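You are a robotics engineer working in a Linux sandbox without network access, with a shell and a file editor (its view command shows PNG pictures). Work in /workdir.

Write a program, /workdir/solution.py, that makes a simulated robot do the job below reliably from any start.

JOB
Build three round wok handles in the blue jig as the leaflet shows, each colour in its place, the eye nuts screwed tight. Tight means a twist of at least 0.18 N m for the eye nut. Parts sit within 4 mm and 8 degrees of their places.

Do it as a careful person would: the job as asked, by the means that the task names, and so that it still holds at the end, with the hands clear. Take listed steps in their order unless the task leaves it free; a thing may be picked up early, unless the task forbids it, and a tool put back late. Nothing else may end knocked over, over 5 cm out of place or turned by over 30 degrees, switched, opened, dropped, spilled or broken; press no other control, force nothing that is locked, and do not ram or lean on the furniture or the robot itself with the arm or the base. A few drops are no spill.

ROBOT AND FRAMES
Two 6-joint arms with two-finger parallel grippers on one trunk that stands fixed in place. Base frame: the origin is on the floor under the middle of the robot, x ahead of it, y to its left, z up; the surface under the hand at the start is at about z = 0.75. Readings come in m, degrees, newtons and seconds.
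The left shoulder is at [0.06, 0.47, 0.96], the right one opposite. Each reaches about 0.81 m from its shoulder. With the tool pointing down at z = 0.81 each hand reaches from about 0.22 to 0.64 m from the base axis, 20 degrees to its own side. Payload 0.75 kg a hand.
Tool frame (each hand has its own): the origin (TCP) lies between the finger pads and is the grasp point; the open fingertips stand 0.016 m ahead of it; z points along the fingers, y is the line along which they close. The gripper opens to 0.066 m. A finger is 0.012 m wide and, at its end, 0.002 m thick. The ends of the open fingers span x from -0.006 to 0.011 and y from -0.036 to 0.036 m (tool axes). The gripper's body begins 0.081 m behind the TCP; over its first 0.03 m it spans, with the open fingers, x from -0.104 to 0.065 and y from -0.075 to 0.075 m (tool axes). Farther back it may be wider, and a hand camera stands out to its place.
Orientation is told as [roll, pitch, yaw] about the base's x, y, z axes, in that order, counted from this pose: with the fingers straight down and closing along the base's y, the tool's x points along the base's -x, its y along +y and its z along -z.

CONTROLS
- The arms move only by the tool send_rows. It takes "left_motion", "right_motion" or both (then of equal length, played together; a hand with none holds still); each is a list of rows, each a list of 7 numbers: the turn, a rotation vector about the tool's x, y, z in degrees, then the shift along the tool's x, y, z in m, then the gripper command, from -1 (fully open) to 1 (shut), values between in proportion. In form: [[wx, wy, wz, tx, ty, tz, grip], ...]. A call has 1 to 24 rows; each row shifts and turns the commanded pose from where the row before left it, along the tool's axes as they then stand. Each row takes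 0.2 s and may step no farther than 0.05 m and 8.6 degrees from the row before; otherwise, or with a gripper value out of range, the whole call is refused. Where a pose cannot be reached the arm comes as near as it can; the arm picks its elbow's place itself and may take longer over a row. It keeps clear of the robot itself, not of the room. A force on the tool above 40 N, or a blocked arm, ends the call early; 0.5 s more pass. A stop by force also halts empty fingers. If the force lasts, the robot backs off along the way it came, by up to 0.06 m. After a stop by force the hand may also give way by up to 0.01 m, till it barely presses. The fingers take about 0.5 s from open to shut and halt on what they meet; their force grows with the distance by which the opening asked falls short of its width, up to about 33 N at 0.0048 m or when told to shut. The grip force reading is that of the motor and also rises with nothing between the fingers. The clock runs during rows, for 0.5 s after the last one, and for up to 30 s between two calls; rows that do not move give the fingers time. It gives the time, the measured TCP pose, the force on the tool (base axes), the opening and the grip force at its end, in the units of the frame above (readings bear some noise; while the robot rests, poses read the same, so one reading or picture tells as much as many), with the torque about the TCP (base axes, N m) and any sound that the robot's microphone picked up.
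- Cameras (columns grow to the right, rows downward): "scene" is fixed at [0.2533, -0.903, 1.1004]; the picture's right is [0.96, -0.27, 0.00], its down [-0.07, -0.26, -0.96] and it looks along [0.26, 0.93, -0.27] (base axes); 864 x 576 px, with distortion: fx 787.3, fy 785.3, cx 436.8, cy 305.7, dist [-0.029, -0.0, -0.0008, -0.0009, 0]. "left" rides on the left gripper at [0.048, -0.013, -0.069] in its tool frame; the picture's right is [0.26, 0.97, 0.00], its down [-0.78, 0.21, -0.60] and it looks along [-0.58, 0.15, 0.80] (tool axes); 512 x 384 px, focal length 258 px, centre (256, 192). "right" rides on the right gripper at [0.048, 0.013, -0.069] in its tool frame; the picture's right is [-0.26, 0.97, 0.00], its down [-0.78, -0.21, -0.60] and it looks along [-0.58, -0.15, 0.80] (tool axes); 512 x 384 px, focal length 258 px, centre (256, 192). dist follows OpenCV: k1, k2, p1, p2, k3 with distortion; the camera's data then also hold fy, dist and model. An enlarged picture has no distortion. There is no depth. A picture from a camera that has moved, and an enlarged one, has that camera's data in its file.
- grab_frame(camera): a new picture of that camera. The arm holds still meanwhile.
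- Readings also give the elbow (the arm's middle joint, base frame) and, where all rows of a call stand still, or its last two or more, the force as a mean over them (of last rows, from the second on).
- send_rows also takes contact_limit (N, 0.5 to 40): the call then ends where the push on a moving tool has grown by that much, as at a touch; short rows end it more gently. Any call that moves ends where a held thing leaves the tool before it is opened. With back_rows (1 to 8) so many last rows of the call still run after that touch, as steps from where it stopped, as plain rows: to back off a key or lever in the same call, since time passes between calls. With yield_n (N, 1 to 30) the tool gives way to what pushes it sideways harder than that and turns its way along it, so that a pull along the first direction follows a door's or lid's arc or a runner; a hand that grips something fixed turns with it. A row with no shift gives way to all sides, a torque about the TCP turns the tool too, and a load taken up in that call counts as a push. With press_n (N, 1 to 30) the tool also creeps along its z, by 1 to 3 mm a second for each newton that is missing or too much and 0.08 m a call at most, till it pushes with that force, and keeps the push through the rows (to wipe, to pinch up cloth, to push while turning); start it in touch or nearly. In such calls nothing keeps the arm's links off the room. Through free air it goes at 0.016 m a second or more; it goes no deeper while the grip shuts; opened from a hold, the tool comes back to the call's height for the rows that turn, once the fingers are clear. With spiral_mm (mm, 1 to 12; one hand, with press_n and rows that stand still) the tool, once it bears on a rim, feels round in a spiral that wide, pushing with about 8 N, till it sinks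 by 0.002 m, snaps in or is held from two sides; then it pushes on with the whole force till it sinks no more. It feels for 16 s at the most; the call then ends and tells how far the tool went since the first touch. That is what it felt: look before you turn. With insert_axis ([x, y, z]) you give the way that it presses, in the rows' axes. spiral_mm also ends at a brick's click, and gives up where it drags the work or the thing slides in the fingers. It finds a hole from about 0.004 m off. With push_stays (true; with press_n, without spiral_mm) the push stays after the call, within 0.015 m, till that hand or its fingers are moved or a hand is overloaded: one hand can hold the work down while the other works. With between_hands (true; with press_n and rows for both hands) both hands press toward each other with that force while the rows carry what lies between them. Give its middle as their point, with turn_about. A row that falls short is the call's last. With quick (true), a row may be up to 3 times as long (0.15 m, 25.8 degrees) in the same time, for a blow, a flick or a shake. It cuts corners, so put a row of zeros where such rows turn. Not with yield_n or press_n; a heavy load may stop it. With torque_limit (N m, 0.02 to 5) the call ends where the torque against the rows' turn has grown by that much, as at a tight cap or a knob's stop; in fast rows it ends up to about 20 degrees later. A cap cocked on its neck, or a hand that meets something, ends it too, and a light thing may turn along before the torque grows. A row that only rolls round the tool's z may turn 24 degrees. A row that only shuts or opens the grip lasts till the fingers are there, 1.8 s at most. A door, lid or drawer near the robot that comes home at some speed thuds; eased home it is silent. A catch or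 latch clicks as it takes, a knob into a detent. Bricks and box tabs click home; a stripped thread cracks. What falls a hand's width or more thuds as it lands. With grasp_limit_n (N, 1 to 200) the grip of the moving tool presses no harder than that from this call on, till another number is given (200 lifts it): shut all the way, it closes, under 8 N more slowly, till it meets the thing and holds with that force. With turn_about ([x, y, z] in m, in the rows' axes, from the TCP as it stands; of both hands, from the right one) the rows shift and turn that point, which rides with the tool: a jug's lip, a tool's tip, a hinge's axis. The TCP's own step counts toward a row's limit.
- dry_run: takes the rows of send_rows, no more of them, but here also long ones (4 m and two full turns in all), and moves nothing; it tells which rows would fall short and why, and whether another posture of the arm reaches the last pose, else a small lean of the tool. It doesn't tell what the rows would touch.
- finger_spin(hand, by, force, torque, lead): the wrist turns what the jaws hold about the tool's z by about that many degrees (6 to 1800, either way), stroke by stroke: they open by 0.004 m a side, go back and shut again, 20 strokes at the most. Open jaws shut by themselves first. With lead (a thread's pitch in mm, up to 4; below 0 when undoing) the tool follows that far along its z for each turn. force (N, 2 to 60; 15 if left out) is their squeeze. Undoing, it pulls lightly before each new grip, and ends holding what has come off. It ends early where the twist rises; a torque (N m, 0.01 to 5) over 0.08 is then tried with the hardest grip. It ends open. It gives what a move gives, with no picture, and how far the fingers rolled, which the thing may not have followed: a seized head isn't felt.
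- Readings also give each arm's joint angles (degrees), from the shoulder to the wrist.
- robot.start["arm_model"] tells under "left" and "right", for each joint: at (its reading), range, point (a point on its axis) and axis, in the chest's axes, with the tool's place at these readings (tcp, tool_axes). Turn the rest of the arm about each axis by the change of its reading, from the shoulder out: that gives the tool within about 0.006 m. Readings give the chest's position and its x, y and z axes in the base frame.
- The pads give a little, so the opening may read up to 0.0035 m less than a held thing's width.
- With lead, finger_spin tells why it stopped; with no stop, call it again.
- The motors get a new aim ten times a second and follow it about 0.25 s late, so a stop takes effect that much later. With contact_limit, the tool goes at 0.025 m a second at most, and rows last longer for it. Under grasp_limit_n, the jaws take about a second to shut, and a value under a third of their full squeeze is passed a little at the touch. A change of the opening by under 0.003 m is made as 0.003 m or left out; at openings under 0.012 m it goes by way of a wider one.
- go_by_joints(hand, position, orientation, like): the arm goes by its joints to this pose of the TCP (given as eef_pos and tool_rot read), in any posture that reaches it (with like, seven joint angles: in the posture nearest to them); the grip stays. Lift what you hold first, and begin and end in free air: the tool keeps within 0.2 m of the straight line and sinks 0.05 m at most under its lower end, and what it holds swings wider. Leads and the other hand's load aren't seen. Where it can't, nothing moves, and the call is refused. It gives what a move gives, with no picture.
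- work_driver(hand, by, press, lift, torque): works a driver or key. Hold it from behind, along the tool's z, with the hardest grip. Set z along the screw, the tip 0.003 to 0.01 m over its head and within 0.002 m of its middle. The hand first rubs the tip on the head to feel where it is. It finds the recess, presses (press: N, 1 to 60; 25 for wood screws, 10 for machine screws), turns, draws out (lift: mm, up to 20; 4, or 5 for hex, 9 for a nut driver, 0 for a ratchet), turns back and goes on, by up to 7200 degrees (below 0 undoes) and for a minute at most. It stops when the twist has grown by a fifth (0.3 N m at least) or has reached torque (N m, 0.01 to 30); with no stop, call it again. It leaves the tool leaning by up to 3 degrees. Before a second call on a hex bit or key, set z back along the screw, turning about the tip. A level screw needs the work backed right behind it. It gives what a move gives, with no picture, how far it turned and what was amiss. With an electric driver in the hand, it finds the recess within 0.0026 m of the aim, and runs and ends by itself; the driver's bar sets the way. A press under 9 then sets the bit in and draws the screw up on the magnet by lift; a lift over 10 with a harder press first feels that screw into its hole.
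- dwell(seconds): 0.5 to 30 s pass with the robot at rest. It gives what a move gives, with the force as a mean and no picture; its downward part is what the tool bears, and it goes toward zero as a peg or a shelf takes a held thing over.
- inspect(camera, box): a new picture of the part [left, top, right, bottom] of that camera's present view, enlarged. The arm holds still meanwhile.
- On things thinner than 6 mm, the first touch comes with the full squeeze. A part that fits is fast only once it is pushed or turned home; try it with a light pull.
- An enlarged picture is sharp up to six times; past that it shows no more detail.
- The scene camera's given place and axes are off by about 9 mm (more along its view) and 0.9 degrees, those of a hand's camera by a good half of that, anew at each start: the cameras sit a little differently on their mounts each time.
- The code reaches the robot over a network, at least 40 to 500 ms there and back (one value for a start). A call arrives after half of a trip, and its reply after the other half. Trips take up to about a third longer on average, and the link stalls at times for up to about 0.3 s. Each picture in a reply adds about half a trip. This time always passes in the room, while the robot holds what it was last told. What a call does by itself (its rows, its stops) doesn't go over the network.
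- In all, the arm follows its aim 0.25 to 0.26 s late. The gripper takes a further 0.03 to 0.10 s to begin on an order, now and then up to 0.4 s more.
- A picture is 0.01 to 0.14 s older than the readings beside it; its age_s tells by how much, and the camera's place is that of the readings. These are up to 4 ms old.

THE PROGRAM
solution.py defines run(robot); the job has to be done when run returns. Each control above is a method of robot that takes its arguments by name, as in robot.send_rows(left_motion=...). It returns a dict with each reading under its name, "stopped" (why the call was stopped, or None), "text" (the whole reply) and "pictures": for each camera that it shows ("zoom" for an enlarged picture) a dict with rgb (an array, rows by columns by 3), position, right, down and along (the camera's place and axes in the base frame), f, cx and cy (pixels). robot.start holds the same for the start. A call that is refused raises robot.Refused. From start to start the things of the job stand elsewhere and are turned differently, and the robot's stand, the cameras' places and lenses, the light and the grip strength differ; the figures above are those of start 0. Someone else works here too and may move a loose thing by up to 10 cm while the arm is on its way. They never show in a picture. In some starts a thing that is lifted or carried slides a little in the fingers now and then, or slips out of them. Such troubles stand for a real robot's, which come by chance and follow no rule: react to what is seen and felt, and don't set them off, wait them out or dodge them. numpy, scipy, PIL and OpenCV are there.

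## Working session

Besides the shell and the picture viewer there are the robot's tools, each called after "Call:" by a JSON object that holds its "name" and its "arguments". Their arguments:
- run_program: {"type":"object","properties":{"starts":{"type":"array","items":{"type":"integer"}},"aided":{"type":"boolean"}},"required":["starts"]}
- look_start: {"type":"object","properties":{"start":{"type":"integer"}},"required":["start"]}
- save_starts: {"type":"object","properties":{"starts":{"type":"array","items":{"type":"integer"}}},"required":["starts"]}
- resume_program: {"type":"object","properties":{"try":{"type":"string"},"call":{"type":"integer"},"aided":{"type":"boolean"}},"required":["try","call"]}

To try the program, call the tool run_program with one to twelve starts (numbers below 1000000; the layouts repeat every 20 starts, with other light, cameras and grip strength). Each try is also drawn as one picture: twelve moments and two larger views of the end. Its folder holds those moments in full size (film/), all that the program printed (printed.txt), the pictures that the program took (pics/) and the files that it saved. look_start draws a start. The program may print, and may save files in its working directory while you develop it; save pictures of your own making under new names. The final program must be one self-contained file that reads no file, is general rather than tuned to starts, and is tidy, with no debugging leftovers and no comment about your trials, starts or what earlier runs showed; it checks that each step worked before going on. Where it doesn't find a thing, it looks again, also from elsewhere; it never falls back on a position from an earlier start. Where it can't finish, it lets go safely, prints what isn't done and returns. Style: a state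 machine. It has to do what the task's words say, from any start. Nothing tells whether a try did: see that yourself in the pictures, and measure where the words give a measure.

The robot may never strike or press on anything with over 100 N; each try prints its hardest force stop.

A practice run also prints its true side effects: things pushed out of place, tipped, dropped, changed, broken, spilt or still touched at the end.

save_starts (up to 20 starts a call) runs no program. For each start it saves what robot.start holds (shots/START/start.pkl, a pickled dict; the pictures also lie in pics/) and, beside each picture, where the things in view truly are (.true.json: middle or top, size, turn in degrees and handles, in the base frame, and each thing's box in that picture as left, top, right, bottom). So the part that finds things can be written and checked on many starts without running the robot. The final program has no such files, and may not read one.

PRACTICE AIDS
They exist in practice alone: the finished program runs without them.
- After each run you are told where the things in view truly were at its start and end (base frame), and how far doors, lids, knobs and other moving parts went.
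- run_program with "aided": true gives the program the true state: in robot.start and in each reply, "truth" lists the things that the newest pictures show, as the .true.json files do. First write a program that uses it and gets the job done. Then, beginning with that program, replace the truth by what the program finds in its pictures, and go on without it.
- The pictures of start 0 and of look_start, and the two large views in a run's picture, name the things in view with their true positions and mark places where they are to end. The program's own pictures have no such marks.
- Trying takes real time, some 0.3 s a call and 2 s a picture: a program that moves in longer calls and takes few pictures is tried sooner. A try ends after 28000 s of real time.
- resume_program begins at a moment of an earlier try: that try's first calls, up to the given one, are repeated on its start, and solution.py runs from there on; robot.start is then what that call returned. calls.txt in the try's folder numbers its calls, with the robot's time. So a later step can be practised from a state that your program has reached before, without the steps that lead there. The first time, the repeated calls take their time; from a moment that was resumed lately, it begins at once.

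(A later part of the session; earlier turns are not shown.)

```bash
cd /workdir && cat src/d_arm.py src/e_calib.py
```

```text
# ---------------------------------------------------------------- arms

class Trouble(Exception):
    """A step did not work out."""


class Arm:
    """One arm with its hand's camera. Poses are true ones: the readings, corrected by the calibration."""
    JOINTS = [0, 1, 3, 4, 5, 6]
    LEAD = np.array([0.06, 0.95, 0.18, 0.08, 0.08, 0.08]) * DEG
    WEIGHTS = np.array([1, 1, 1, 0.2, 0.2, 0.2])
    OPENING, FULL_STRETCH = 0.066, 0.596

    def __init__(self, robot, side):
        self.robot, self.side = robot, side
        model, chest = robot.start["arm_model"][side], np.array(robot.start["chest position"])
        self.rest = np.radians(model["at"])[self.JOINTS]
        self.limits = np.radians(model["range"])[self.JOINTS]
        self.axes = unit(np.array(model["axis"])[self.JOINTS])
        self.pivots = np.array(model["point"])[self.JOINTS] + chest
        self.rest_pose = frame_from_columns(np.array(model["tcp"]) + chest, model["tool_axes"])
        self.shoulder = self.pivots[1]
        self.told_mount = inverse(self.rest_pose) @ self.told_camera(robot.start["pictures"][side])
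        self.mount, self.offsets = self.told_mount, np.zeros(6)
        picture = robot.start["pictures"][side]
        self.focal, self.centre, self.size = picture["f"], (picture["cx"], picture["cy"]), np.shape(picture["rgb"])[1::-1]
        self.lead, self.grip = np.zeros(6), -1.0
        self.note(robot.start)

    @staticmethod
    def told_camera(picture):
        return frame_from_columns(picture["position"], [picture["right"], picture["down"], picture["along"]])

    def chain(self, joints, with_slopes=False):
        """The tool's pose at these joint angles and, if asked for, how it moves with each of them."""
        pose, axes, pivots = np.eye(4), [], []
        for axis, pivot, angle in zip(self.axes, self.pivots, joints - self.rest):
            axes.append(pose[:3, :3] @ axis)
            pivots.append(apply(pose, pivot))
            swing = turn(axis * angle)
            pose = pose @ frame(pivot - swing @ pivot, swing)
        pose = pose @ self.rest_pose
        if not with_slopes:
            return pose
        return pose, np.vstack([np.cross(axes, pose[:3, 3] - np.array(pivots)).T, np.transpose(axes)])

    def solve(self, goal, joints, rounds=25, damping=1e-6):
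        for _ in range(rounds):
            pose, slopes = self.chain(joints, True)
            slopes = slopes * self.WEIGHTS[:, None]
            step = np.linalg.solve(slopes.T @ slopes + damping * np.eye(6), slopes.T @ (difference(pose, goal) * self.WEIGHTS))
            joints = joints + step * min(1, 0.3 / max(abs(step).max(), 1e-9))
            if abs(step).max() < 1e-5:
                break
        return joints

    def note(self, reply):
        told = frame(reply[self.side + "_eef_pos"],
                     Rotation.from_euler("xyz", reply[self.side + "_tool_rot"], degrees=True).as_matrix() @ FINGERS_DOWN)
        self.joints = self.solve(told, np.radians(reply[self.side + "_joint angles"])[self.JOINTS], 1, 0.015)
        self.width = reply[self.side + "_gripper_width"]
        self.reply = reply

    @property
    def pose(self):
        return self.chain(self.joints + self.offsets)

    def camera(self, joints):
        return self.chain(joints + self.offsets) @ self.mount

    def bearing(self, point):
        return np.arctan2(point[1] - self.shoulder[1], point[0] - self.shoulder[0])

    def stretch(self, pose):
        """Distance from the shoulder to the wrist when the tool has this pose."""
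        return np.linalg.norm(apply(pose, (0, 0, -0.2)) - self.shoulder)

    def posture(self, pose):
        """Joint angles for a pose, with the elbow up and the wrist bent down."""
        swing = wrapped(self.bearing(pose[:3, 3]) - self.bearing(self.rest_pose[:3, 3])) * self.axes[0][2]
        return self.solve(pose, np.array([self.rest[0] + swing, 0.5, 1.2, 0, 1.0, 0]), 40)

    def can_take(self, pose, bend=14 * DEG):
        if self.stretch(pose) > self.FULL_STRETCH:
            return False
        joints = self.posture(pose)
        return (abs(difference(self.chain(joints), pose)).max() < 1e-3 and joints[4] > bend and abs(joints[3]) < 80 * DEG
                and (joints > self.limits[:, 0] + 0.1).all() and (joints < self.limits[:, 1] - 0.1).all())

    def rows(self, start, end):
        count = steps_needed(start, end, 0.048, 8.3 * DEG)
        poses = [between(start, end, k / count) for k in range(count + 1)]
        steps = [inverse(a) @ b for a, b in zip(poses, poses[1:])]
        return [[*np.degrees(turn_vector(s[:3, :3])).tolist(), *s[:3, 3].tolist(), self.grip] for s in steps]

    def send(self, rows, **options):
        for first in range(0, len(rows), 24):
            self.note(self.robot.send_rows(**{self.side + "_motion": rows[first:first + 24]}, **options))
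            if self.reply["stopped"]:
                break
        return self.reply["stopped"]

    def follow(self, path, **options):
        """Plays a list of joint angles, and tells why it was stopped, if it was.

        Friction lets a joint follow only when its command leads it. So a lead is added in the
        direction of travel, and taken off at the end lest the joint creep on."""
        at, lead, commands = self.joints, self.lead, [self.joints + self.lead]
        for joints in path:
            moving = abs(joints - at) > 0.08 * self.LEAD
            at, lead = np.where(moving, joints, at), np.where(moving, np.sign(joints - at) * self.LEAD, lead)
            commands.append(at + lead)
        poses = [self.chain(joints) for joints in commands + [at + lead, at]]
        stopped = self.send([row for a, b in zip(poses, poses[1:]) for row in self.rows(a, b)], **options)
        self.lead = lead if stopped else np.zeros(6)
        return stopped

    def go(self, *goals, pace=0.04, **options):
        """Moves in straight lines through the goals, easing in and out, by at most so many m a row."""
        path, pose, joints = [], self.pose, self.joints + self.offsets
        for goal in goals:
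            count = steps_needed(pose, goal, pace / 1.5, 5 * DEG) + 2
            for share in np.arange(1, count + 1) / count:
                joints = self.solve(between(pose, goal, share ** 2 * (3 - 2 * share)), joints)
                path.append(joints - self.offsets)
            pose = goal
        return self.follow(path, **options)

    def dipped(self, depth):
        """The joint angles with the tool that much lower by a turn of the shoulder alone."""
        slopes = self.chain(self.joints + self.offsets, True)[1]
        return self.joints - np.eye(6)[1] * depth / slopes[2, 1]

    def dip(self, depth, **options):
        """Lowers the tool by the shoulder alone: the other joints stay stuck, so it does not wander."""
        count = int(abs(depth) / (1.5 * MM)) + 2
        return self.follow([self.dipped(depth * (k + 1) / count) for k in range(count)], **options)

    def sink(self, height, push=12 * MM):
        """Dips to that height and tells whether it got there before the command led by so much."""
        excess = 0
        while (wanted := self.pose[2, 3] - height) > 1.5 * MM:
            if excess > push:
                self.lead = self.dipped(excess) - self.joints
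                return False
            self.dip(wanted)
            excess += max(self.pose[2, 3] - height, 0)
        return True

    def settle(self, goal, across, along, load=np.eye(4), tries=5):
        """Corrects the place of the tool, or of its load, till it is that near the goal, level and in height."""
        for attempt in range(tries):
            miss = difference(self.pose @ load, goal)
            if np.hypot(*miss[:2]) < across and abs(miss[2]) < along and (attempt or abs(miss[3:]).max() < DEG):
                break
            self.go(goal @ inverse(load))

    def shut(self):
        self.grip = 1.0
        self.send([[0, 0, 0, 0, 0, 0, self.grip]] * 3)

    def set_jaws(self, width, **options):
        grip, self.grip = self.grip, float(np.clip(1 - 2 * width / self.OPENING, -1, 1))
        if grip != self.grip:
            self.send([[0, 0, 0, 0, 0, 0, self.grip]] * 2, **options)

    def look(self, point=None, zoom=1):
        """A picture of this hand's camera, enlarged around a point if one is given."""
        if point is None:
            picture = self.robot.grab_frame(camera=self.side)["pictures"][self.side]
        else:
            ahead = apply(inverse(self.camera(self.joints)), point)
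            half = np.divide(self.size, 2 * zoom)
            middle = np.clip(self.focal * ahead[:2] / ahead[2] + self.centre, half, self.size - half)
            picture = self.robot.inspect(camera=self.side, box=np.r_[middle - half, middle + half].round(1).tolist())["pictures"]["zoom"]
        joints = self.solve(self.told_camera(picture) @ inverse(self.told_mount), self.joints, 2, 1e-4)
        view = View(picture, self, joints, self.width)
        view.leave_out_fingers(self.chain(joints + self.offsets), self.width)
        return view

    def viewing(self, point, axes, distance, above_centre=0.0):
        """The tool's pose, with these axes, from which the camera sees the point that far away."""
        sight = axes @ self.mount[:3, :3] @ (0, -np.sin(above_centre), np.cos(above_centre))
        return frame(point - sight * distance - axes @ self.mount[:3, 3], axes)


# ---------------------------------------------------------------- calibration

MOUNT_DOUBT = np.array([5 * MM] * 3 + [0.4 * DEG] * 3)
OFFSET_DOUBT = np.array([1.5, 1.5, 1.5, 3, 3, 3]) * DEG


def find_mount(arm, views):
    """Where the camera truly sits on the hand, from its pictures of the fingers."""
    def model(values):
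        return [Sight(view, Fingers(view.width), inverse(arm.told_mount @ nudge(values))) for view in views]

    for view in views:
        view.free[:] = 1
    starts = [np.r_[np.array([u, v, 0]) * 5 * MM, 0, 0, 0] for u in (0, -1, 1) for v in (0, -1, 1)]
    best = max((fit_edges(model, MOUNT_DOUBT, start, (14, 10, 8, 6, 4, 3, 2, 1.5, 1, 1)) for start in starts),
               key=lambda fit: np.nanmean(fit.support))
    return arm.told_mount @ nudge(best.values) if np.nanmean(best.support) > 0.6 else None


def jig_in_view(view, guess):
    """The jig's pose in the camera's frame and its support, starting from a rough pose in the base frame."""
    margin, tries = 52, []
    votes = cv2.resize(np.float32(2.0 * view.blue() - view.free), None, fx=0.5, fy=0.5, interpolation=cv2.INTER_AREA)
    for roll in np.arange(-9, 10, 3) * DEG:
        pose = inverse(view.camera()) @ guess
        pose = frame(pose[:3, 3], turn(unit(pose[:3, 3]) * roll) @ pose[:3, :3])
        hull = cv2.convexHull(((view.project(apply(pose, JIG.hull())) + margin) / 2).round().astype(np.int32))
        canvas = cv2.fillConvexPoly(np.zeros(np.add(votes.shape, margin), np.float32), hull, 1.0)
        _, overlap, _, spot = cv2.minMaxLoc(cv2.matchTemplate(canvas, votes, cv2.TM_CCORR))
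        shift = (margin - 2 * np.array(spot)) * pose[2, 3] / view.focal
        tries.append((overlap, moved(pose, (*shift, 0))))
    rough, best = max(tries, key=lambda entry: entry[0])[1], (None, 0)
    for slide in np.array([0, -10, 10, -20, 20]) * MM:
        fit = fit_edges(lambda values: [Sight(view, JIG, rough @ nudge(values))], [10 * MM] * 3 + [3 * DEG] * 3,
                        np.eye(6)[1] * slide, (8, 6, 5, 4, 3, 2, 1.5, 1, 1))
        if fit.support[0] > best[1]:
            best = rough @ nudge(fit.values), fit.support[0]
        if best[1] > 0.8:
            break
    return best


def find_jig(views):
    """A rough pose of the jig, its y axis toward the yellow dot, or None."""
    found = []
    for view in views:
        count, labels, stats, _ = cv2.connectedComponentsWithStats(cv2.morphologyEx(view.blue(), cv2.MORPH_CLOSE, np.ones((5, 5))))
        for label in np.flatnonzero(stats[1:, cv2.CC_STAT_AREA] > 1500) + 1:
            points = view.on_level(np.argwhere(labels == label)[::5, ::-1], TABLE + JIG.height / 2)[:, :2]
            variances, directions = np.linalg.eigh(np.cov(points.T))
            if abs(np.sqrt(3 * variances[1]) - JIG.half_y) > 0.025 or variances[0] > 0.03 ** 2:
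                continue
            for along in (directions[:, 1], -directions[:, 1]):
                guess = frame((*points.mean(0), TABLE), turn(UP * np.arctan2(-along[0], along[1])))
                pose, support = jig_in_view(view, guess)
                if support > 0.6:
                    pose = view.camera() @ pose
                    red, _, blue = view.colour_at(apply(pose, circle(2 * MM, JIG.dot, MM)[0]))
                    if red > 1.3 * blue:
                        found.append((support, frame((*pose[:2, 3], TABLE), turn(UP * np.arctan2(-pose[0, 1], pose[1, 1])))))
    return max(found, key=lambda entry: entry[0])[1] if found else None


def calibrate(arms, views, rough_jig):
    """Sets each arm's joint offsets from its views of the jig, and returns the jig's pose."""
    def adopt(values):
        for k, arm in enumerate(arms):
            arm.offsets = values[4 + 6 * k:][:6]
        return moved(rough_jig, values[:3]) @ frame(axes=turn(UP * values[3]))

    def misses(scaled):
        jig = adopt(scaled * doubt)
        gaps = [view.pixels(apply(jig, points)) - pixels for view, points, pixels in sighted]
        return np.r_[np.vstack(gaps).ravel() / 2, scaled]

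    doubt = np.r_[0.03, 0.03, 0.3 * MM, 5 * DEG, np.tile(OFFSET_DOUBT, len(arms))]
    values = np.zeros(len(doubt))
    for _ in range(2):
        jig, sighted = adopt(values), []
        for view in views:
            if view.shows(view.pixels(apply(jig, JIG.hull()))).sum() >= 4:
                pose, support = jig_in_view(view, jig)
                if support > 0.65:
                    sighted.append((view, *contour(Sight(view, JIG, pose), 20)[:2]))
        if min(sum(entry[0].arm is arm for entry in sighted) for arm in arms) < 3:
            return None
        values = least_squares(misses, values / doubt, loss="soft_l1", max_nfev=20).x * doubt
    return adopt(values)
```

```bash
cd /workdir && cat src/f_room.py src/g_find.py src/h_job.py
```

```text
# ---------------------------------------------------------------- the parts, and the room between them

# seat: height of the foot in a finished handle; tips: height of the fingertips in a grip; reach: how far the
# fingertips pass the axis; opening: of the jaws before a grip; girth: what they hold; leans: from, best, to.
Kind = namedtuple("Kind", "name shape seat tips reach opening girth leans colours")


def part_kind(name, shape, sizes, leans, colours=("steel",) * 3):
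    return Kind(name, shape, *np.array(sizes) * MM, np.array(leans) * DEG, colours)


RODS = part_kind("socket rod", ROD, (0, 88, 8, 24, 6), (14, 22, 34))
GUARDS = part_kind("flame guard", GUARD, (35, 4.2, 3, 43, 31.4), (10, 20, 34))
LONGS = part_kind("long grip", LONG, (47, 26, 7, 45, 31.4), (10, 20, 34), ("beech", "green", "black"))
BANDS = part_kind("grip band", BAND, (109, 2.5, 3, 43, 31.4), (10, 20, 34), ("red", "white", "yellow"))
ENDS = part_kind("grip end", END, (121, 4.5, 5, 45, 31.4), (10, 20, 34), ("green", "black", "beech"))
NUTS = part_kind("eye nut", NUT, (151, 27, 4, 24, 5), (0, 0, 24))
LEAFLET = [RODS, GUARDS, LONGS, BANDS, ENDS, NUTS]


class Part:
    """A part as last seen. Its place is the jig's pocket that it is in or over, if any."""

    def __init__(self, kind, colour, pose):
        self.kind, self.colour, self.pose, self.place = kind, colour, pose, None

    @property
    def foot(self):
        return self.pose[:3, 3]

    @property
    def yaw(self):
        return np.arctan2(self.pose[1, 0], self.pose[0, 0])

    @property
    def middle(self):
        return apply(self.pose, UP * self.kind.shape.height / 2)

    def skin(self):
        return apply(self.pose, self.kind.shape.skin)


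def upright(foot, yaw):
    return frame(foot, turn(UP * yaw))


def grip_pose(kind, foot, azimuth, lean):
    """The tool's pose for a grip on an upright part."""
    axes = hand_axes(azimuth, lean)
    height = kind.tips + 4.9 * MM * np.sin(lean) + kind.reach * np.cos(lean)
    return frame(foot + UP * height - axes @ (3.4 * MM, 0, 15.7 * MM - kind.reach), axes)


def backed_off(pose, distance):
    return pose @ frame((0, 0, -distance))


class Hand:
    """The room that a hand and its load take up, as convex lumps in the tool's frame."""

    def __init__(self, arm, width, load=None):
        camera = np.vstack([corners(13 * MM, 13 * MM, UP * z * MM) for z in (-20, 3)])
        body = np.vstack([corners(84.5 * MM, 75 * MM, np.array([-19.5, 0, z]) * MM) for z in (-81, -200)])
        self.lumps = [apply(arm.mount, camera), body] + Fingers(width).both(Fingers.BULK) + ([] if load is None else [load])
        self.faces = [np.unique(ConvexHull(lump).equations.round(6), axis=0) for lump in self.lumps]

    def skin(self, pose):
        return apply(pose, np.vstack([(lump[:, None] + lump).reshape(-1, 3) / 2 for lump in self.lumps[:6]]))

    def clearance(self, pose, obstacles):
        near = apply(inverse(pose), obstacles[np.linalg.norm(obstacles - pose[:3, 3], axis=1) < 0.28])
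        gaps = [(near @ faces[:, :3].T + faces[:, 3]).max(1).min(initial=1) for faces in self.faces]
        return min(gaps + [apply(pose, np.vstack(self.lumps[:2]))[:, 2].min() - TABLE])


def strain(arm, hand, poses, obstacles):
    """How awkward these poses are for an arm; infinite if it cannot take them or they touch something."""
    stretch = max(arm.stretch(pose) for pose in poses)
    if stretch > arm.FULL_STRETCH:
        return np.inf
    gap = min(hand.clearance(pose, obstacles) for pose in poses)
    if gap < 2 * MM or not all(arm.can_take(pose) for pose in (poses[0], poses[-1])):
        return np.inf
    twist = wrapped(np.arctan2(-poses[0][0, 1], poses[0][1, 1]) - arm.bearing(poses[0][:3, 3]))
    return (max(0, 12 * MM - gap) / (4 * MM)) ** 2 + (max(0, stretch - 0.56) / 0.018) ** 2 + (twist / (50 * DEG)) ** 2


def raised(arm, pose, height, back=0.0):
    """The pose at that height or above, drawn back toward the shoulder as far as asked and as the reach needs."""
    inward = -heading(arm.bearing(pose[:3, 3]))
    pose = moved(pose, UP * max(0, height - pose[2, 3]) + inward * back)
    return moved(pose, inward * 1.2 * max(0, arm.stretch(pose) - 0.59))


def route(arm, hand, goal, obstacles, margin=22 * MM):
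    """Poses that lead the hand to the goal with the most room, up to the margin, and by the shortest such way."""
    start = arm.pose
    ways = [[start, raised(arm, start, height, back), raised(arm, goal, height, ahead), goal]
            for height in np.arange(0.8, 1.11, 0.05) for back in (0, 0.1) for ahead in (0, 0.1)]
    ways.sort(key=lambda way: sum(np.linalg.norm(a[:3, 3] - b[:3, 3]) for a, b in zip(way, way[1:])))
    ends = [(pose[:3, 3], hand.clearance(pose, obstacles) - 2 * MM) for pose in (start, goal)]

    def lack(pose):
        wanted = min([margin] + [gap + 0.2 * np.linalg.norm(pose[:3, 3] - point) for point, gap in ends])
        return wanted - hand.clearance(pose, obstacles)

    best = (np.inf, None)
    for way in ways:
        worst = 0
        for a, b in zip(way, way[1:]):
            for share in np.linspace(0, 1, steps_needed(a, b, 12 * MM, 5 * DEG) + 1):
                worst = worst if worst >= best[0] else max(worst, lack(between(a, b, share)))
        if worst < best[0] and all(arm.can_take(pose, 8 * DEG) for pose in way[1:-1]):
            best = worst, way
        if best[0] == 0:
            break
    if best[0] > margin:
        raise Trouble("there is no free way for the %s hand" % arm.side)
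    return [b for a, b in zip(best[1], best[1][1:]) if b is goal or abs(difference(a, b)).max() > 2 * MM]


# ---------------------------------------------------------------- finding the parts

def standing(view, part, reach):
    """Where one picture shows a part that stands upright near its last place, and the support for that."""
    pose, support = sighting(view, part.kind.shape, part.pose, reach, spin=6 * DEG if part.kind.shape.period else 1e-5)
    note(view, [(part.kind.shape, pose)])
    ray = apply(pose, UP * min(part.kind.shape.height, 0.06) / 2) - view.camera()[:3, 3]
    foot = pose[:3, 3] + ray * (part.foot[2] - pose[2, 3]) / ray[2]
    say('  standing', (foot - part.foot) * 1e3, wrapped(np.arctan2(pose[1, 0], pose[0, 0]) - part.yaw) / DEG, support)
    return upright(foot, np.arctan2(pose[1, 0], pose[0, 0])), support


# ---------------------------------------------------------------- the job

# One carry of a part: with which arm and grip, to which pose, and to which of the jig's places (None: the table).
Move = namedtuple("Move", "cost arm part lean azimuth target place")


class Builder:
    """A state machine: each state is a method that does one step, checks it and returns the next state."""
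    HOVER, STAND_OFF, LIFT = 13 * MM, 50 * MM, 40 * MM

    def __init__(self, robot):
        self.robot = robot
        self.arms = [Arm(robot, side) for side in ("left", "right")]
        self.jig, self.parts, self.fixtures, self.order = None, [], np.zeros((0, 3)), []
        self.move, self.in_hand, self.misses, self.tight = None, None, 0, set()

    # ---- where things are

    def other(self, arm):
        return self.arms[arm is self.arms[0]]

    def seat(self, kind, place):
        return moved(self.jig @ frame(JIG.mouth(place)), UP * (JIG.floor - JIG.height + kind.seat))

    def entry(self, kind, place):
        """Where the foot of a part meets the pocket or the rod's tip."""
        return apply(self.jig, JIG.mouth(place)) if kind is RODS else apply(self.seat(RODS, place), UP * ROD.height)

    def seated(self, kind, place):
        return next((part for part in self.parts if part.kind is kind and part.place == place), None)

    def obstacles(self, but=None):
        return np.vstack([self.fixtures] + [part.skin() for part in self.parts if part is not but])

    def hand(self, arm):
        loaded = self.in_hand is not None and arm is self.move.arm
        return Hand(arm, arm.width, apply(self.in_hand, self.move.part.kind.shape.skin[::3]) if loaded else None)

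    def surroundings(self, arm):
        other = self.other(arm)
        return np.vstack([self.obstacles(None if self.in_hand is None else self.move.part), self.hand(other).skin(other.pose)])

    # ---- getting about

    def travel(self, arm, goal):
        if abs(difference(arm.pose, goal)[:3]).max() > 0.015 or abs(difference(arm.pose, goal)[3:]).max() > 5 * DEG:
            stopped = arm.go(*route(arm, self.hand(arm), goal, self.surroundings(arm)))
            if stopped:
                raise Trouble("the %s arm stopped on its way: %s" % (arm.side, stopped))

    def park(self, arm):
        side = np.sign(arm.shoulder[1])
        self.travel(arm, frame((0.33, side * 0.33, 1.03), hand_axes(-side * 25 * DEG, 0)))

    def watch(self, arm, point, slant):
        """Brings a hand to where its camera has a close and free view of the point, from that far above."""
        hand, obstacles, options = Hand(arm, arm.OPENING), self.surroundings(arm), []
        for swing, lean, distance in product(np.arange(-30, 31, 15) * DEG, slant + np.array([0, 7]) * DEG, (0.24, 0.28, 0.32)):
            pose = arm.viewing(point, hand_axes(arm.bearing(point) + swing, lean), distance, -6 * DEG)
            if hand.clearance(pose, obstacles) > 25 * MM and arm.can_take(pose):
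                options.append((abs(swing) + abs(lean - slant) + 4 * distance, pose))
        if not options:
            raise Trouble("the %s hand finds no place to look from" % arm.side)
        arm.set_jaws(arm.OPENING)
        self.travel(arm, min(options, key=lambda option: option[0])[1])

    # ---- planning

    def best_move(self, arm, part, target, place):
        """The least awkward way for that arm to bring the part to the target."""
        kind, best = part.kind, Move(np.inf, *[None] * 6)
        hand, obstacles, period = Hand(arm, kind.opening), self.obstacles(part), kind.shape.period
        foot = target[:3, 3] if place is None or kind is RODS else self.entry(kind, place) - UP * 12 * MM
        swings = np.arange(-105, 106, 15) * DEG
        azimuths = part.yaw + np.array([0, np.pi]) if kind is NUTS else arm.bearing(part.foot) + swings
        if place is not None and kind is RODS:
            turns = np.arctan2(target[1, 0], target[0, 0]) - part.yaw + np.arange(4) * period

        def cost(point, azimuth, lean, rise):
            grip = grip_pose(kind, point, azimuth, lean)
            return strain(arm, hand, [grip, backed_off(grip, self.STAND_OFF / 2), moved(grip, UP * rise)], obstacles)

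        for lean in np.arange(kind.leans[0], kind.leans[2] + 1e-6, 4 * DEG):
            if place is not None and kind is RODS:
                endings = [min((cost(foot, azimuth + by, lean, 35 * MM), azimuth + by) for by in turns) for azimuth in azimuths]
            else:
                endings = [min((cost(foot, azimuth, lean, 28 * MM), azimuth) for azimuth in arm.bearing(foot) + swings[3:-3])] * len(azimuths)
            for azimuth, (ending, last) in zip(azimuths, endings):
                total = ending + ((lean - kind.leans[1]) / (9 * DEG)) ** 2
                total += cost(part.foot, azimuth, lean, self.LIFT) if total < best.cost else 0
                if total < best.cost:
                    best = Move(total, arm, part, lean, azimuth, upright(target[:3, 3], part.yaw + last - azimuth), place)
        return best

    def relay_spots(self, part):
        """Free spots on the table that both arms reach well, the best first."""
        obstacles = self.obstacles(part)
        spots = [np.array([x, y, TABLE]) for x in np.arange(0.33, 0.44, 0.02) for y in np.arange(-0.12, 0.121, 0.02)]
        spots.sort(key=lambda spot: 0.3 * max(level_distance(spot, arm.shoulder) for arm in self.arms)
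                   - min(level_distance(obstacles, spot).min(), 0.075))
        return spots

    def plan(self):
        steps = [(kind, place) for kind in LEAFLET for place in self.order if not self.seated(kind, place)]
        if not steps:
            return None
        kind, place = steps[0]
        later = self.order[self.order.index(place) + 1:] if kind is RODS else []
        parts = [part for part in self.parts if part.kind is kind and part.colour == kind.colours[place] and part.place in [None] + later]
        if not parts:
            raise Trouble("no %s %s is in sight" % (kind.colours[place], kind.name))
        self.move = min((self.best_move(arm, part, self.seat(kind, place), place) for arm in self.arms for part in parts), key=lambda move: move.cost)
        if self.move.cost == np.inf:
            taker = min(self.arms, key=lambda arm: level_distance(arm.shoulder, self.entry(kind, place)))
            part = min(parts, key=lambda part: level_distance(part.foot, taker.shoulder))
            if kind is RODS:
                stations = [(self.seat(kind, pocket), pocket) for pocket in later if not self.seated(kind, pocket)]
            else:
                stations = [(frame(spot), None) for spot in self.relay_spots(part)[:5]]
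            moves = (self.best_move(self.other(taker), part, *station) for station in stations)
            self.move = next((move for move in moves if move.cost < np.inf), None)
        if self.move is None:
            raise Trouble("the %s is out of reach" % kind.name)
        return self.approach

    # ---- taking a part

    def approach(self):
        _, arm, part, lean, azimuth, _, _ = self.move
        self.park(self.other(arm))
        self.travel(arm, backed_off(grip_pose(part.kind, part.foot, azimuth, lean), self.STAND_OFF))
        arm.set_jaws(part.kind.opening)
        view = arm.look() if part.kind is RODS else arm.look(part.middle, 2)
        pose, support = standing(view, part, 10 * MM)
        if support < 0.4:
            raise Trouble("the %s is not where it was" % part.kind.name)
        if part.kind is NUTS:
            self.move = self.move._replace(azimuth=azimuth + wrapped(np.arctan2(pose[1, 0], pose[0, 0]) - part.yaw, np.pi))
        part.pose = pose
        return self.grasp

    def grasp(self):
        _, arm, part, lean, azimuth, _, _ = self.move
        grip = grip_pose(part.kind, part.foot, azimuth, lean)
        arm.go(backed_off(grip, 16 * MM), pace=0.02)
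        arm.settle(backed_off(grip, 10 * MM), 1.5 * MM, 4 * MM)
        arm.settle(grip, 1.5 * MM, 1.2 * MM)
        arm.shut()
        self.in_hand = inverse(arm.pose) @ part.pose
        self.in_hand[1, 3] = 0
        self.check_hold()
        part.place = None
        arm.go(moved(arm.pose, UP * self.LIFT), pace=0.02)
        self.check_hold()
        return self.carry

    def check_hold(self):
        arm, kind = self.move.arm, self.move.part.kind
        if not kind.girth - min(5 * MM, 0.6 * kind.girth) < arm.width < kind.girth + 3 * MM:
            raise Trouble("the %s is not in the fingers" % kind.name)

    def holding(self, pose):
        """The tool's pose that gives the held part this pose."""
        return pose @ inverse(self.in_hand)

    def carry(self):
        _, arm, part, _, _, target, place = self.move
        foot = target[:3, 3] if place is None else self.entry(part.kind, place)
        self.travel(arm, self.holding(frame(foot + UP * (self.HOVER + 10 * MM), target[:3, :3])))
        self.check_hold()
        if place is None:
            return self.set_down
        self.watch(self.other(arm), foot, (15 if part.kind is RODS else 28) * DEG)
        self.misses = 0
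        return self.align

    def set_down(self):
        arm, part = self.move.arm, self.move.part
        arm.settle(self.holding(moved(self.move.target, UP * 8 * MM)), 3 * MM, 4 * MM)
        arm.sink(self.holding(self.move.target)[2, 3] - 2 * MM, 4 * MM)
        part.pose = upright((*(arm.pose @ self.in_hand)[:2, 3], TABLE), np.arctan2(self.move.target[1, 0], self.move.target[0, 0]))
        self.let_go()
        return self.plan

    def let_go(self):
        arm = self.move.arm
        arm.set_jaws(self.move.part.kind.opening)
        self.in_hand = None
        arm.go(backed_off(arm.pose, self.STAND_OFF), pace=0.02)

    # ---- fitting a part

    def measure(self):
        """How the held part is off its entry, seen by both hands: level shift of its foot, and turn."""
        _, arm, part, _, _, target, place = self.move
        shape, entry = part.kind.shape, self.entry(part.kind, place)
        mark = (MOUTH, frame(entry, self.jig[:3, :3])) if part.kind is RODS else (TIP, frame(entry))
        views = [arm.look(entry + UP * 12 * MM, 3 if part.kind is RODS else 2), self.other(arm).look(entry + UP * 12 * MM, 3.5)]
        views[1].leave_out_fingers(arm.pose, arm.width)
        sideways, shifts, tilts, spins, supports = [], [], [], [], []
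        for view in views:
            held, held_support = sighting(view, shape, arm.pose @ self.in_hand, 6 * MM, 2 * DEG, 2 * DEG if shape.period else 1e-5)
            view.leave_out(apply(held, shape.skin))
            found, mark_support = sighting(view, *mark, 5 * MM, 1 * DEG, 1 * DEG)
            note(view, [(shape, held), (mark[0], found)])
            sideways.append(unit(np.cross(UP, entry - view.camera()[:3, 3]))[:2])
            shifts.append(sideways[-1] @ (held - found)[:2, 3])
            tilts.append(sideways[-1] @ held[:2, 2])
            spins.append(wrapped(np.arctan2(held[1, 0], held[0, 0]) - np.arctan2(found[1, 0], found[0, 0]), np.pi / 2))
            supports += [held_support, mark_support]
        shift, tilt = np.linalg.solve(sideways, np.c_[shifts, tilts]).T
        say('  measure', shift * 1e3, 'tilt', tilt / DEG, 'spin', np.array(spins) / DEG, 'sup', np.array(supports), 'dz', (held - arm.pose @ self.in_hand)[2, 3] * 1e3, (found[2, 3] - entry[2]) * 1e3)
        if min(supports) < 0.25:
            raise Trouble("the %s or its place cannot be made out" % part.kind.name)
        return shift, np.array([-tilt[1], tilt[0], np.mean(spins) if part.kind is RODS else 0])

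    def align(self):
        _, arm, part, _, _, _, place = self.move
        entry = self.entry(part.kind, place)
        for _ in range(6):
            self.check_hold()
            shift, twist = self.measure()
            foot = (arm.pose @ self.in_hand)[:3, 3]
            gap = foot[2] - entry[2]
            miss = shift + (arm.chain(arm.dipped(gap) + arm.offsets) @ self.in_hand)[:2, 3] - foot[:2]
            askew = np.linalg.norm(twist) > (1.5 if part.kind is RODS else 2.5) * DEG
            say('  miss', miss * 1e3, 'gap', gap * 1e3)
            if np.linalg.norm(miss) < (0.5 if part.kind is RODS else 0.8) * MM and not askew and gap < 20 * MM:
                break
            rise = self.HOVER - gap if abs(self.HOVER - gap) > 4 * MM else 0
            miss += (shift - miss) * -rise / max(gap, MM)
            goal = frame(foot + (*-miss, rise), turn(-twist * askew)) @ frame(-foot) @ arm.pose
            arm.settle(goal @ self.in_hand, 0.35 * MM, 6 * MM, self.in_hand)
        return self.insert

    def insert(self):
        _, arm, part, _, _, target, place = self.move
        entry = self.entry(part.kind, place)
        above = (arm.pose - arm.pose @ self.in_hand)[2, 3]
        entered = arm.sink(entry[2] + above - 9 * MM)
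        say('  entered', entered, (arm.pose[2, 3] - above - entry[2]) * 1e3)
        self.check_hold()
        if part.kind is NUTS:
            return self.screw
        if not entered:
            self.misses += 1
            if self.misses > 6:
                raise Trouble("the %s does not go on" % part.kind.name)
            arm.dip(arm.pose[2, 3] - above - entry[2] - self.HOVER)
            return self.align
        hand, obstacles, depth = Hand(arm, part.kind.opening), self.obstacles(part), 0
        while (depth < arm.pose[2, 3] - above - target[2, 3] - 4 * MM
               and hand.clearance(moved(arm.pose, -UP * (depth + 2 * MM)), obstacles) > 9 * MM):
            depth += 2 * MM
        say('  deeper', depth * 1e3, 'fall', (arm.pose[2, 3] - above - depth - target[2, 3]) * 1e3)
        if depth:
            arm.go(moved(arm.pose, -UP * depth), pace=0.008)
        part.pose, part.place = target, place
        self.let_go()
        return self.verify

    def verify(self):
        _, arm, part, _, _, target, place = self.move
        view = self.other(arm).look(apply(target, UP * min(part.kind.shape.height, 0.06) / 2), 3)
        view.leave_out_fingers(arm.pose, arm.width)
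        pose, support = sighting(view, part.kind.shape, target, 6 * MM, 1 * DEG)
        note(view, [(part.kind.shape, pose)])
        say('  verify', (pose - target)[:3, 3] * 1e3, support)
        return self.plan

    def screw(self):
        return None
```

```bash
cd /workdir && cat src/dbg.py src/xl.py src/x1.py src/x6.py src/x7.py src/x8.py build.sh last.sh dev/off.py dev/t12.py; ls runs
```

```text
# ======== development only
import pickle, time, sys, os
np.set_printoptions(precision=2, suppress=True, linewidth=200)
LOG = []
_OUT = None
NCALL = [0]
def say(*a):
    global _OUT
    if _OUT is None: _OUT = open('out.txt', 'w')
    _OUT.write('[%d] ' % NCALL[0] + ' '.join(str(x) for x in a) + '\n'); _OUT.flush()
def jpg(rgb): return cv2.imencode('.jpg', np.asarray(rgb), [1, 97, cv2.IMWRITE_JPEG_SAMPLING_FACTOR, cv2.IMWRITE_JPEG_SAMPLING_FACTOR_444])[1]
class Spy:
    def __init__(s, robot): s._r = robot; s.start = robot.start; s.Refused = robot.Refused; s.truth = {}; s.npic = 0
    def __getattr__(s, name):
        f = getattr(s._r, name)
        def call(**kw):
            r = f(**kw); NCALL[0] += 1
            if r.get('stopped'): say('STOP', name, r['stopped'])
            if r.get('truth'): s.last_truth = r['truth']
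            if 'heard' in r['text']: say('HEARD', r['text'].split('heard')[1][:60])
            LOG.append(dict(kind='call', n=NCALL[0], name=name, kw=kw, r={k: v for k, v in r.items() if k != 'pictures'}))
            return r
        return call
_vinit = View.__init__
def _v(self, picture, arm, joints, width):
    _vinit(self, picture, arm, joints, width); self.n = NCALL[0]
    if RECORD: LOG.append(dict(kind='pic', n=NCALL[0], side=arm.side, joints=joints.copy(), width=width, pic={**picture, 'rgb': jpg(picture['rgb'])}, offsets=arm.offsets.copy(), mount=arm.mount.copy()))
RECORD = True
View.__init__ = _v
def dump(robot=None):
    pickle.dump(dict(log=LOG, start={k: v for k, v in robot.start.items()} if robot else None), open('log.pkl', 'wb'))
def draw(view, sights, scale=1, gamma=.7):
    im = cv2.resize((255 * (view.rgb[..., ::-1] / 255.) ** gamma).astype(np.uint8), None, fx=scale, fy=scale, interpolation=cv2.INTER_CUBIC)
    for c in cv2.findContours(view.free, cv2.RETR_LIST, cv2.CHAIN_APPROX_SIMPLE)[0]: cv2.polylines(im, [(c * scale).astype(np.int32)], True, (255, 0, 255), 1)
    for s in sights:
        if s.view is view:
            for u in contour(s, 5)[1]: cv2.circle(im, tuple(((u + .5) * scale * 16 - 8).round().astype(int).tolist()), 10, (0, 255, 0), -1, cv2.LINE_AA, 4)
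    cv2.putText(im, str(getattr(view, 'n', '')), (4, 16), 0, .5, (0, 0, 255), 1)
    return im
def note(view, items, name='v'):
    if RECORD: cv2.imwrite('%04d_%s.jpg' % (view.n, name), draw(view, [Sight(view, s, inverse(view.camera()) @ T) for s, T in items]))
import json, glob, traceback
def truth(st):
    T = {}
    for f in glob.glob(f'/workdir/shots/{st%20}/pics/*.true.json'):
        for t in json.load(open(f))['things']: T[t['name'], tuple(t['centre'])] = t
    return list(T.values())
def tr(robot, name, near):
    ts = [t for t in getattr(robot, 'last_truth', []) if name in t['name']]
    ts = sorted(ts, key=lambda t: level_distance(t['centre'], near))
    return [(t['centre'], t['yaw'], t['tilt'], t['foot_top_z']) for t in ts[:1]]
def plain(o):
    if isinstance(o, Spy): return ('@robot',)
    if isinstance(o, View): return None
    if isinstance(o, Kind): return ('@kind', o.name)
    if isinstance(o, Move): return ('@move', [plain(x) for x in o])
    if isinstance(o, (Arm, Part)): return ('@ref', id(o))
    if isinstance(o, list): return [plain(x) for x in o]
    if isinstance(o, dict): return {k: plain(v) for k, v in o.items() if k not in ('pictures', 'truth')}
    return o
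STATES = {}
def snapshot(b, name):
    objs = b.arms + b.parts + ([b.move.part] if b.move and b.move.part else [])
    import copy
    STATES[NCALL[0]] = copy.deepcopy(dict(state=name, b=plain(b.__dict__), objs={id(o): (type(o).__name__, plain(o.__dict__)) for o in objs}))
    pickle.dump(STATES, open('states.pkl', 'wb'))
def restore(robot, run, call):
    S = pickle.load(open(glob.glob(f'/workdir/runs/{run}*')[0] + '/states.pkl', 'rb'))[call]; NCALL[0] = call
    objs = {i: object.__new__(globals()[t]) for i, (t, d) in S['objs'].items()}
    def live(o):
        if isinstance(o, tuple) and o and isinstance(o[0], str) and o[0][0] == '@':
            return robot if o[0] == '@robot' else next(k for k in LEAFLET if k.name == o[1]) if o[0] == '@kind' else Move(*map(live, o[1])) if o[0] == '@move' else objs[o[1]]
        if isinstance(o, list): return [live(x) for x in o]
        if isinstance(o, dict): return {k: live(v) for k, v in o.items()}
        return o
    for i, (t, d) in S['objs'].items(): objs[i].__dict__.update(live(d))
    b = object.__new__(Builder); b.__dict__.update(live(S['b']))
    return b, getattr(b, S['state'], None)
def from_truth(robot, st):
    now = robot.start; robot.start = pickle.load(open(f'/workdir/shots/{st}/start.pkl', 'rb')); b = Builder(robot)
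    for a in b.arms: a.note(now)
    S = pickle.load(open(f'/workdir/dev/state{st}.pkl', 'rb')); b.jig = S['jig']
    for a, (o, m) in zip(b.arms, S['cal']): a.offsets, a.mount = o, m
    for t in truth(st):
        k = next(k for k in LEAFLET if k.name in t['name']); c = t['name'].split()[0]
        b.parts.append(Part(k, c if c in k.colours else 'steel', upright((*t['centre'][:2], t['foot_top_z'][0]), t['yaw'] * DEG)))
    b.fixtures = np.vstack([apply(b.jig, JIG.skin())] + [circle(.025, p.foot + UP * .016, .008)[0] for p in b.parts if p.kind is RODS]); b.order = [2, 1, 0]
    return b
def drive(b, state, until=None):
    while state is not None:
        snapshot(b, state.__name__); m = b.move
        if state.__name__ == until: break
        say(state.__name__, *((m.arm.side, m.part.colour, m.part.kind.name, 'to', m.place, 'lean %.0f az %.0f cost %.1f' % (m.lean / DEG, m.azimuth / DEG, m.cost), m.part.foot) if state.__name__ == 'approach' else ()))
        state = state()
def run(robot):
    robot = Spy(robot)
    try: run2(robot)
    except Exception: say(traceback.format_exc())
    finally: dump(robot)
def glance(arm, point, azimuth, lean, distance, above):
    for extra in np.arange(0, 31, 5) * DEG:
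        pose = arm.viewing(np.asarray(point, float), hand_axes(arm.bearing(point) + azimuth, lean + extra), distance, above)
        if arm.can_take(pose, 20 * DEG):
            arm.go(pose); return arm.look()
    say('skip', arm.side, point, azimuth, lean)
def park(arm):
    s = np.sign(arm.shoulder[1])
    arm.go(frame((0.36, s * 0.27, 1.06), hand_axes(-s * 30 * DEG, 0)))
def run(robot):
    robot = Spy(robot)
    try: run2(robot)
    finally: dump(robot)
def run2(robot):
    arms = [Arm(robot, s) for s in ('left', 'right')]
    for a in arms: park(a)
    views = []; fviews = []; mounts = []
    for a in arms:
        s = np.sign(a.shoulder[1]); fv = []
        a.go(frame((0.45, s * 0.27, 1.02), hand_axes(-s * 30 * DEG, -10 * DEG)))
        for w in (0.024, 0.066):
            a.set_jaws(w); fv += [a.look(), a.look(apply(a.pose, (0.003, 0, 0.008)), 2)]
        t = time.process_time(); m, sup = find_mount(a, fv); mounts.append(m); fviews += fv; a.mount = a.told_mount @ nudge(m)
        say(a.side, 'mount', m[:3] * 1e3, m[3:] / DEG, sup, time.process_time() - t)
        for (x, y, az) in ((.62, .38, 20), (.42, .38, -20), (.42, .2, 25), (.62, .2, -15), (.6, .02, 15), (.42, 0.02, -20)):
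            v = glance(a, (x, s * y - .06, TABLE), az * DEG * s, -10 * DEG, .35, 15 * DEG)
            if v: views.append(v)
        park(a)
    t = time.process_time(); jig = find_jig(views); say('jig', jig, time.process_time() - t)
    for a in arms:
        for az, lean, d in ((0, 0, .25), (50, 15, .27), (50, -20, .26), (0, -22, .25), (-50, -20, .26), (-50, 15, .27), (0, 25, .26), (-90, 0, .24), (80, 0, .24)):
            v = glance(a, apply(jig, (0, 0, JIG.height)), az * DEG, lean * DEG, d, 17 * DEG)
            if v: views.append(v)
        park(a)
    t = time.process_time(); jig = calibrate(arms, mounts, fviews, views, jig); say('jig', jig[:3, 3] * 1e3, turn_vector(jig[:3, :3]) / DEG, time.process_time() - t)
    for a in arms:
        E = inverse(a.told_mount) @ a.mount; say(a.side, a.offsets / DEG, E[:3, 3] * 1e3, turn_vector(E[:3, :3]) / DEG)
    rng = np.random.default_rng(0)
    for a, P, lean in ((arms[0], (.498, .055, .94), 14), (arms[1], (.498, -.03, .94), 22), (arms[1], (.45, -.25, .87), 5)):
        G = frame(P, hand_axes(a.bearing(P), lean * DEG)); a.go(moved(G, (-.02, 0, .03)))
        for k in range(6):
            H = moved(G, rng.normal(0, .002, 3)); out = []
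            for i in range(4):
                a.go(H); e = difference(a.pose, H) * 1e3; out.append('%.1f/%.1f' % (np.hypot(*e[:2]), e[2]) + str(((a.solve(H, a.joints + a.offsets) - a.offsets - a.joints) / DEG).round(2)[:5]))
            say(' '.join(out))
        park(a)
def run2(robot):
    b = from_truth(robot, 3); NCALL[0] = 119; b.order = [1]; b.arms[0].grip = 0
    for k, near in ((RODS, (.623, .165)), (GUARDS, (.424, .089))):
        p = min((p for p in b.parts if p.kind is k), key=lambda p: level_distance(p.foot, near)); p.pose, p.place = b.seat(k, 1), 1
    drive(b, b.plan, 'screw')
def rep(robot, b, tag, pic=True):
    a = b.move.arm; w = b.other(a); tip = b.entry(NUTS, b.move.place)
    if pic: v = w.look(tip + UP * .01, 3.5); note(v, [])
    r = a.reply
    say(tag, 'roll %.1f' % (a.joints[5] / DEG), 'tcp', (a.pose[:3, 3] - tip) * 1e3, 'w', a.width, r[a.side + '_grasp_force'], 'Mz %.2f' % (a.pose[:3, 2] @ r[a.side + '_moment']), tr(robot, 'nut', tip), tr(robot, 'rod', tip)[0][:3])
def roll(a, to, step=22.5, **kw):
    by = to - a.joints[5] / DEG; n = int(np.ceil(abs(by) / step))
    return a.send([[0, 0, by / n, 0, 0, 0, a.grip]] * n, **kw)
def run2(robot):
    b, _ = restore(robot, '016', 342); a = b.move.arm; tip = b.entry(NUTS, 1)
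    a.set_jaws(.05); roll(a, -60)
    a.grip = 1; a.send([[0, 0, 0, 0, 0, 0, 1]] * 2, grasp_limit_n=200); rep(robot, b, 'shut', False)
    for k in range(30):
        s = a.send([[0, 0, 2.5 if k > 3 else 6, 0, 0, 0, 1]] * 2); rep(robot, b, 'turned', k % 5 == 4)
        if s: break
    a.set_jaws(.05); rep(robot, b, 'open')
def run2(robot):
    b = from_truth(robot, 3); a = b.arms[0]; b.park(b.arms[1]); a.offsets = np.zeros(6)
    P = np.array([.498, -.03, .94]); G = frame(P, hand_axes(a.bearing(P), 30 * DEG)); a.go(backed_off(G, .04), G); a.note(robot.dwell(seconds=3)); q0 = a.joints.copy(); say(q0 / DEG, a.stretch(G))
    def rep(t): say(t, ((a.joints - q0) / DEG), np.round(np.array(a.reply['left_joint angles'])[a.JOINTS] - q0 / DEG, 1), (a.pose[:3, 3] - a.chain(q0)[:3, 3]) * 1e3, a.reply['clock'])
    for name, j, amp, n, kw in (('base', 0, .3, 1, {}), ('sh', 1, .2, 1, {}), ('roll', 5, 2, 1, {}), ('sh4', 1, .6, 4, {}), ('wr', 4, .5, 3, {}), ('sh-cl', 1, .6, 4, dict(contact_limit=40))):
        c = q0.copy()
        for k in range(8):
            rows = []
            for i in range(n):
                d = c + np.eye(6)[j] * amp * DEG / n * (1, 1, -1, -1, -1, -1, 1, 1)[k]; rows += a.rows(a.chain(c), a.chain(d)); c = d
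            a.send(rows, **kw); rep(name)
    rng = np.random.default_rng(0)
    for k in range(8):
        H = moved(G, rng.normal(0, .002, 3) * (k > 1)); e = Rotation.from_matrix(H[:3, :3] @ FINGERS_DOWN.T).as_euler('xyz', degrees=True)
        try: a.note(robot.go_by_joints(hand='left', position=H[:3, 3].tolist(), orientation=e.tolist(), like=a.reply['left_joint angles'])); say('gbj', difference(H, a.pose)[:3] * 1e3, (a.joints - a.solve(H, a.joints)) / DEG, a.reply['clock'])
        except robot.Refused as x: say(x)
#!/bin/bash
# usage: build.sh experiment.py
cd /workdir; cat src/[a-h]_*.py src/dbg.py ${1:+src/xl.py src/$1} > solution.py; cat src/[a-h]_*.py src/dbg.py src/xl.py > dev/lib.py; python3 -c "import solution"
#!/bin/bash
cd /workdir; d=$(ls -d runs/* | tail -1); echo $d; cat $d/out.txt; tail -5 $d/printed.txt; ls $d/*.jpg >/dev/null 2>&1 && python3 mont.py v/a.png ${1:-4} ${2:-480} $(ls $d/*.jpg | tail -${3:-16})
import os; os.environ['OMP_NUM_THREADS']=os.environ['OPENBLAS_NUM_THREADS']='1'
import sys; sys.path.insert(0,'/workdir/dev'); sys.path.insert(0,'/workdir')
import lib; from lib import *; import json, glob; from mont import mont
lib.RECORD=False
class Fake:
    def __init__(s,start): s.start=start
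def load(run):
    run=glob.glob(f'/workdir/runs/{run}*')[0]; D=pickle.load(open(run+'/log.pkl','rb')); r=Fake(D['start']); arms=[Arm(r,s) for s in ('left','right')]
    return D['log'],arms,run
def mk(l,arms,adopt=False,mask=True):
    a=arms[l['side']=='right']
    if adopt: a.offsets,a.mount=l['offsets'],l['mount']
    v=View({**l['pic'],'rgb':cv2.imdecode(l['pic']['rgb'],1)},a,l['joints'],l['width']); v.n=l['n']
    if mask: v.leave_out_fingers(a.chain(v.joints+a.offsets),v.width)
    return v
def truth(st):
    T={}
    for f in glob.glob(f'/workdir/shots/{st%20}/pics/*.true.json'):
        for t in json.load(open(f))['things']: T[t['name'],tuple(t['centre'])]=t
    return list(T.values())
from off import *
lib.say=print
for st in (3,):
    r=Fake(pickle.load(open(f'/workdir/shots/{st}/start.pkl','rb'))); b=from_truth(r,st)
    b.parts+=[Part(NUTS,'steel',upright(p,-1.4)) for p in ((.43,-.33,.75),(.35,-.4,.75))]
    for k in range(40):
        t=time.time()
        if b.plan() is None: break
        m=b.move; print(m.arm.side,m.part.colour,m.part.kind.name,m.place,'lean %.0f az %.0f cost %.1f'%(m.lean/DEG,m.azimuth/DEG,m.cost),m.part.foot,m.target[:3,3],'%.1fs'%(time.time()-t))
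        m.part.pose,m.part.place=m.target,m.place
002_start0
003_start0
004_start0
005_start0
005_start1
005_start3
006_start0
007_start1
007_start3
008_start3
009_start3
010_start3
011_start3
012_start3
013_start3
014_start3
015_start3
016_start3
017_start3
018_start3
```

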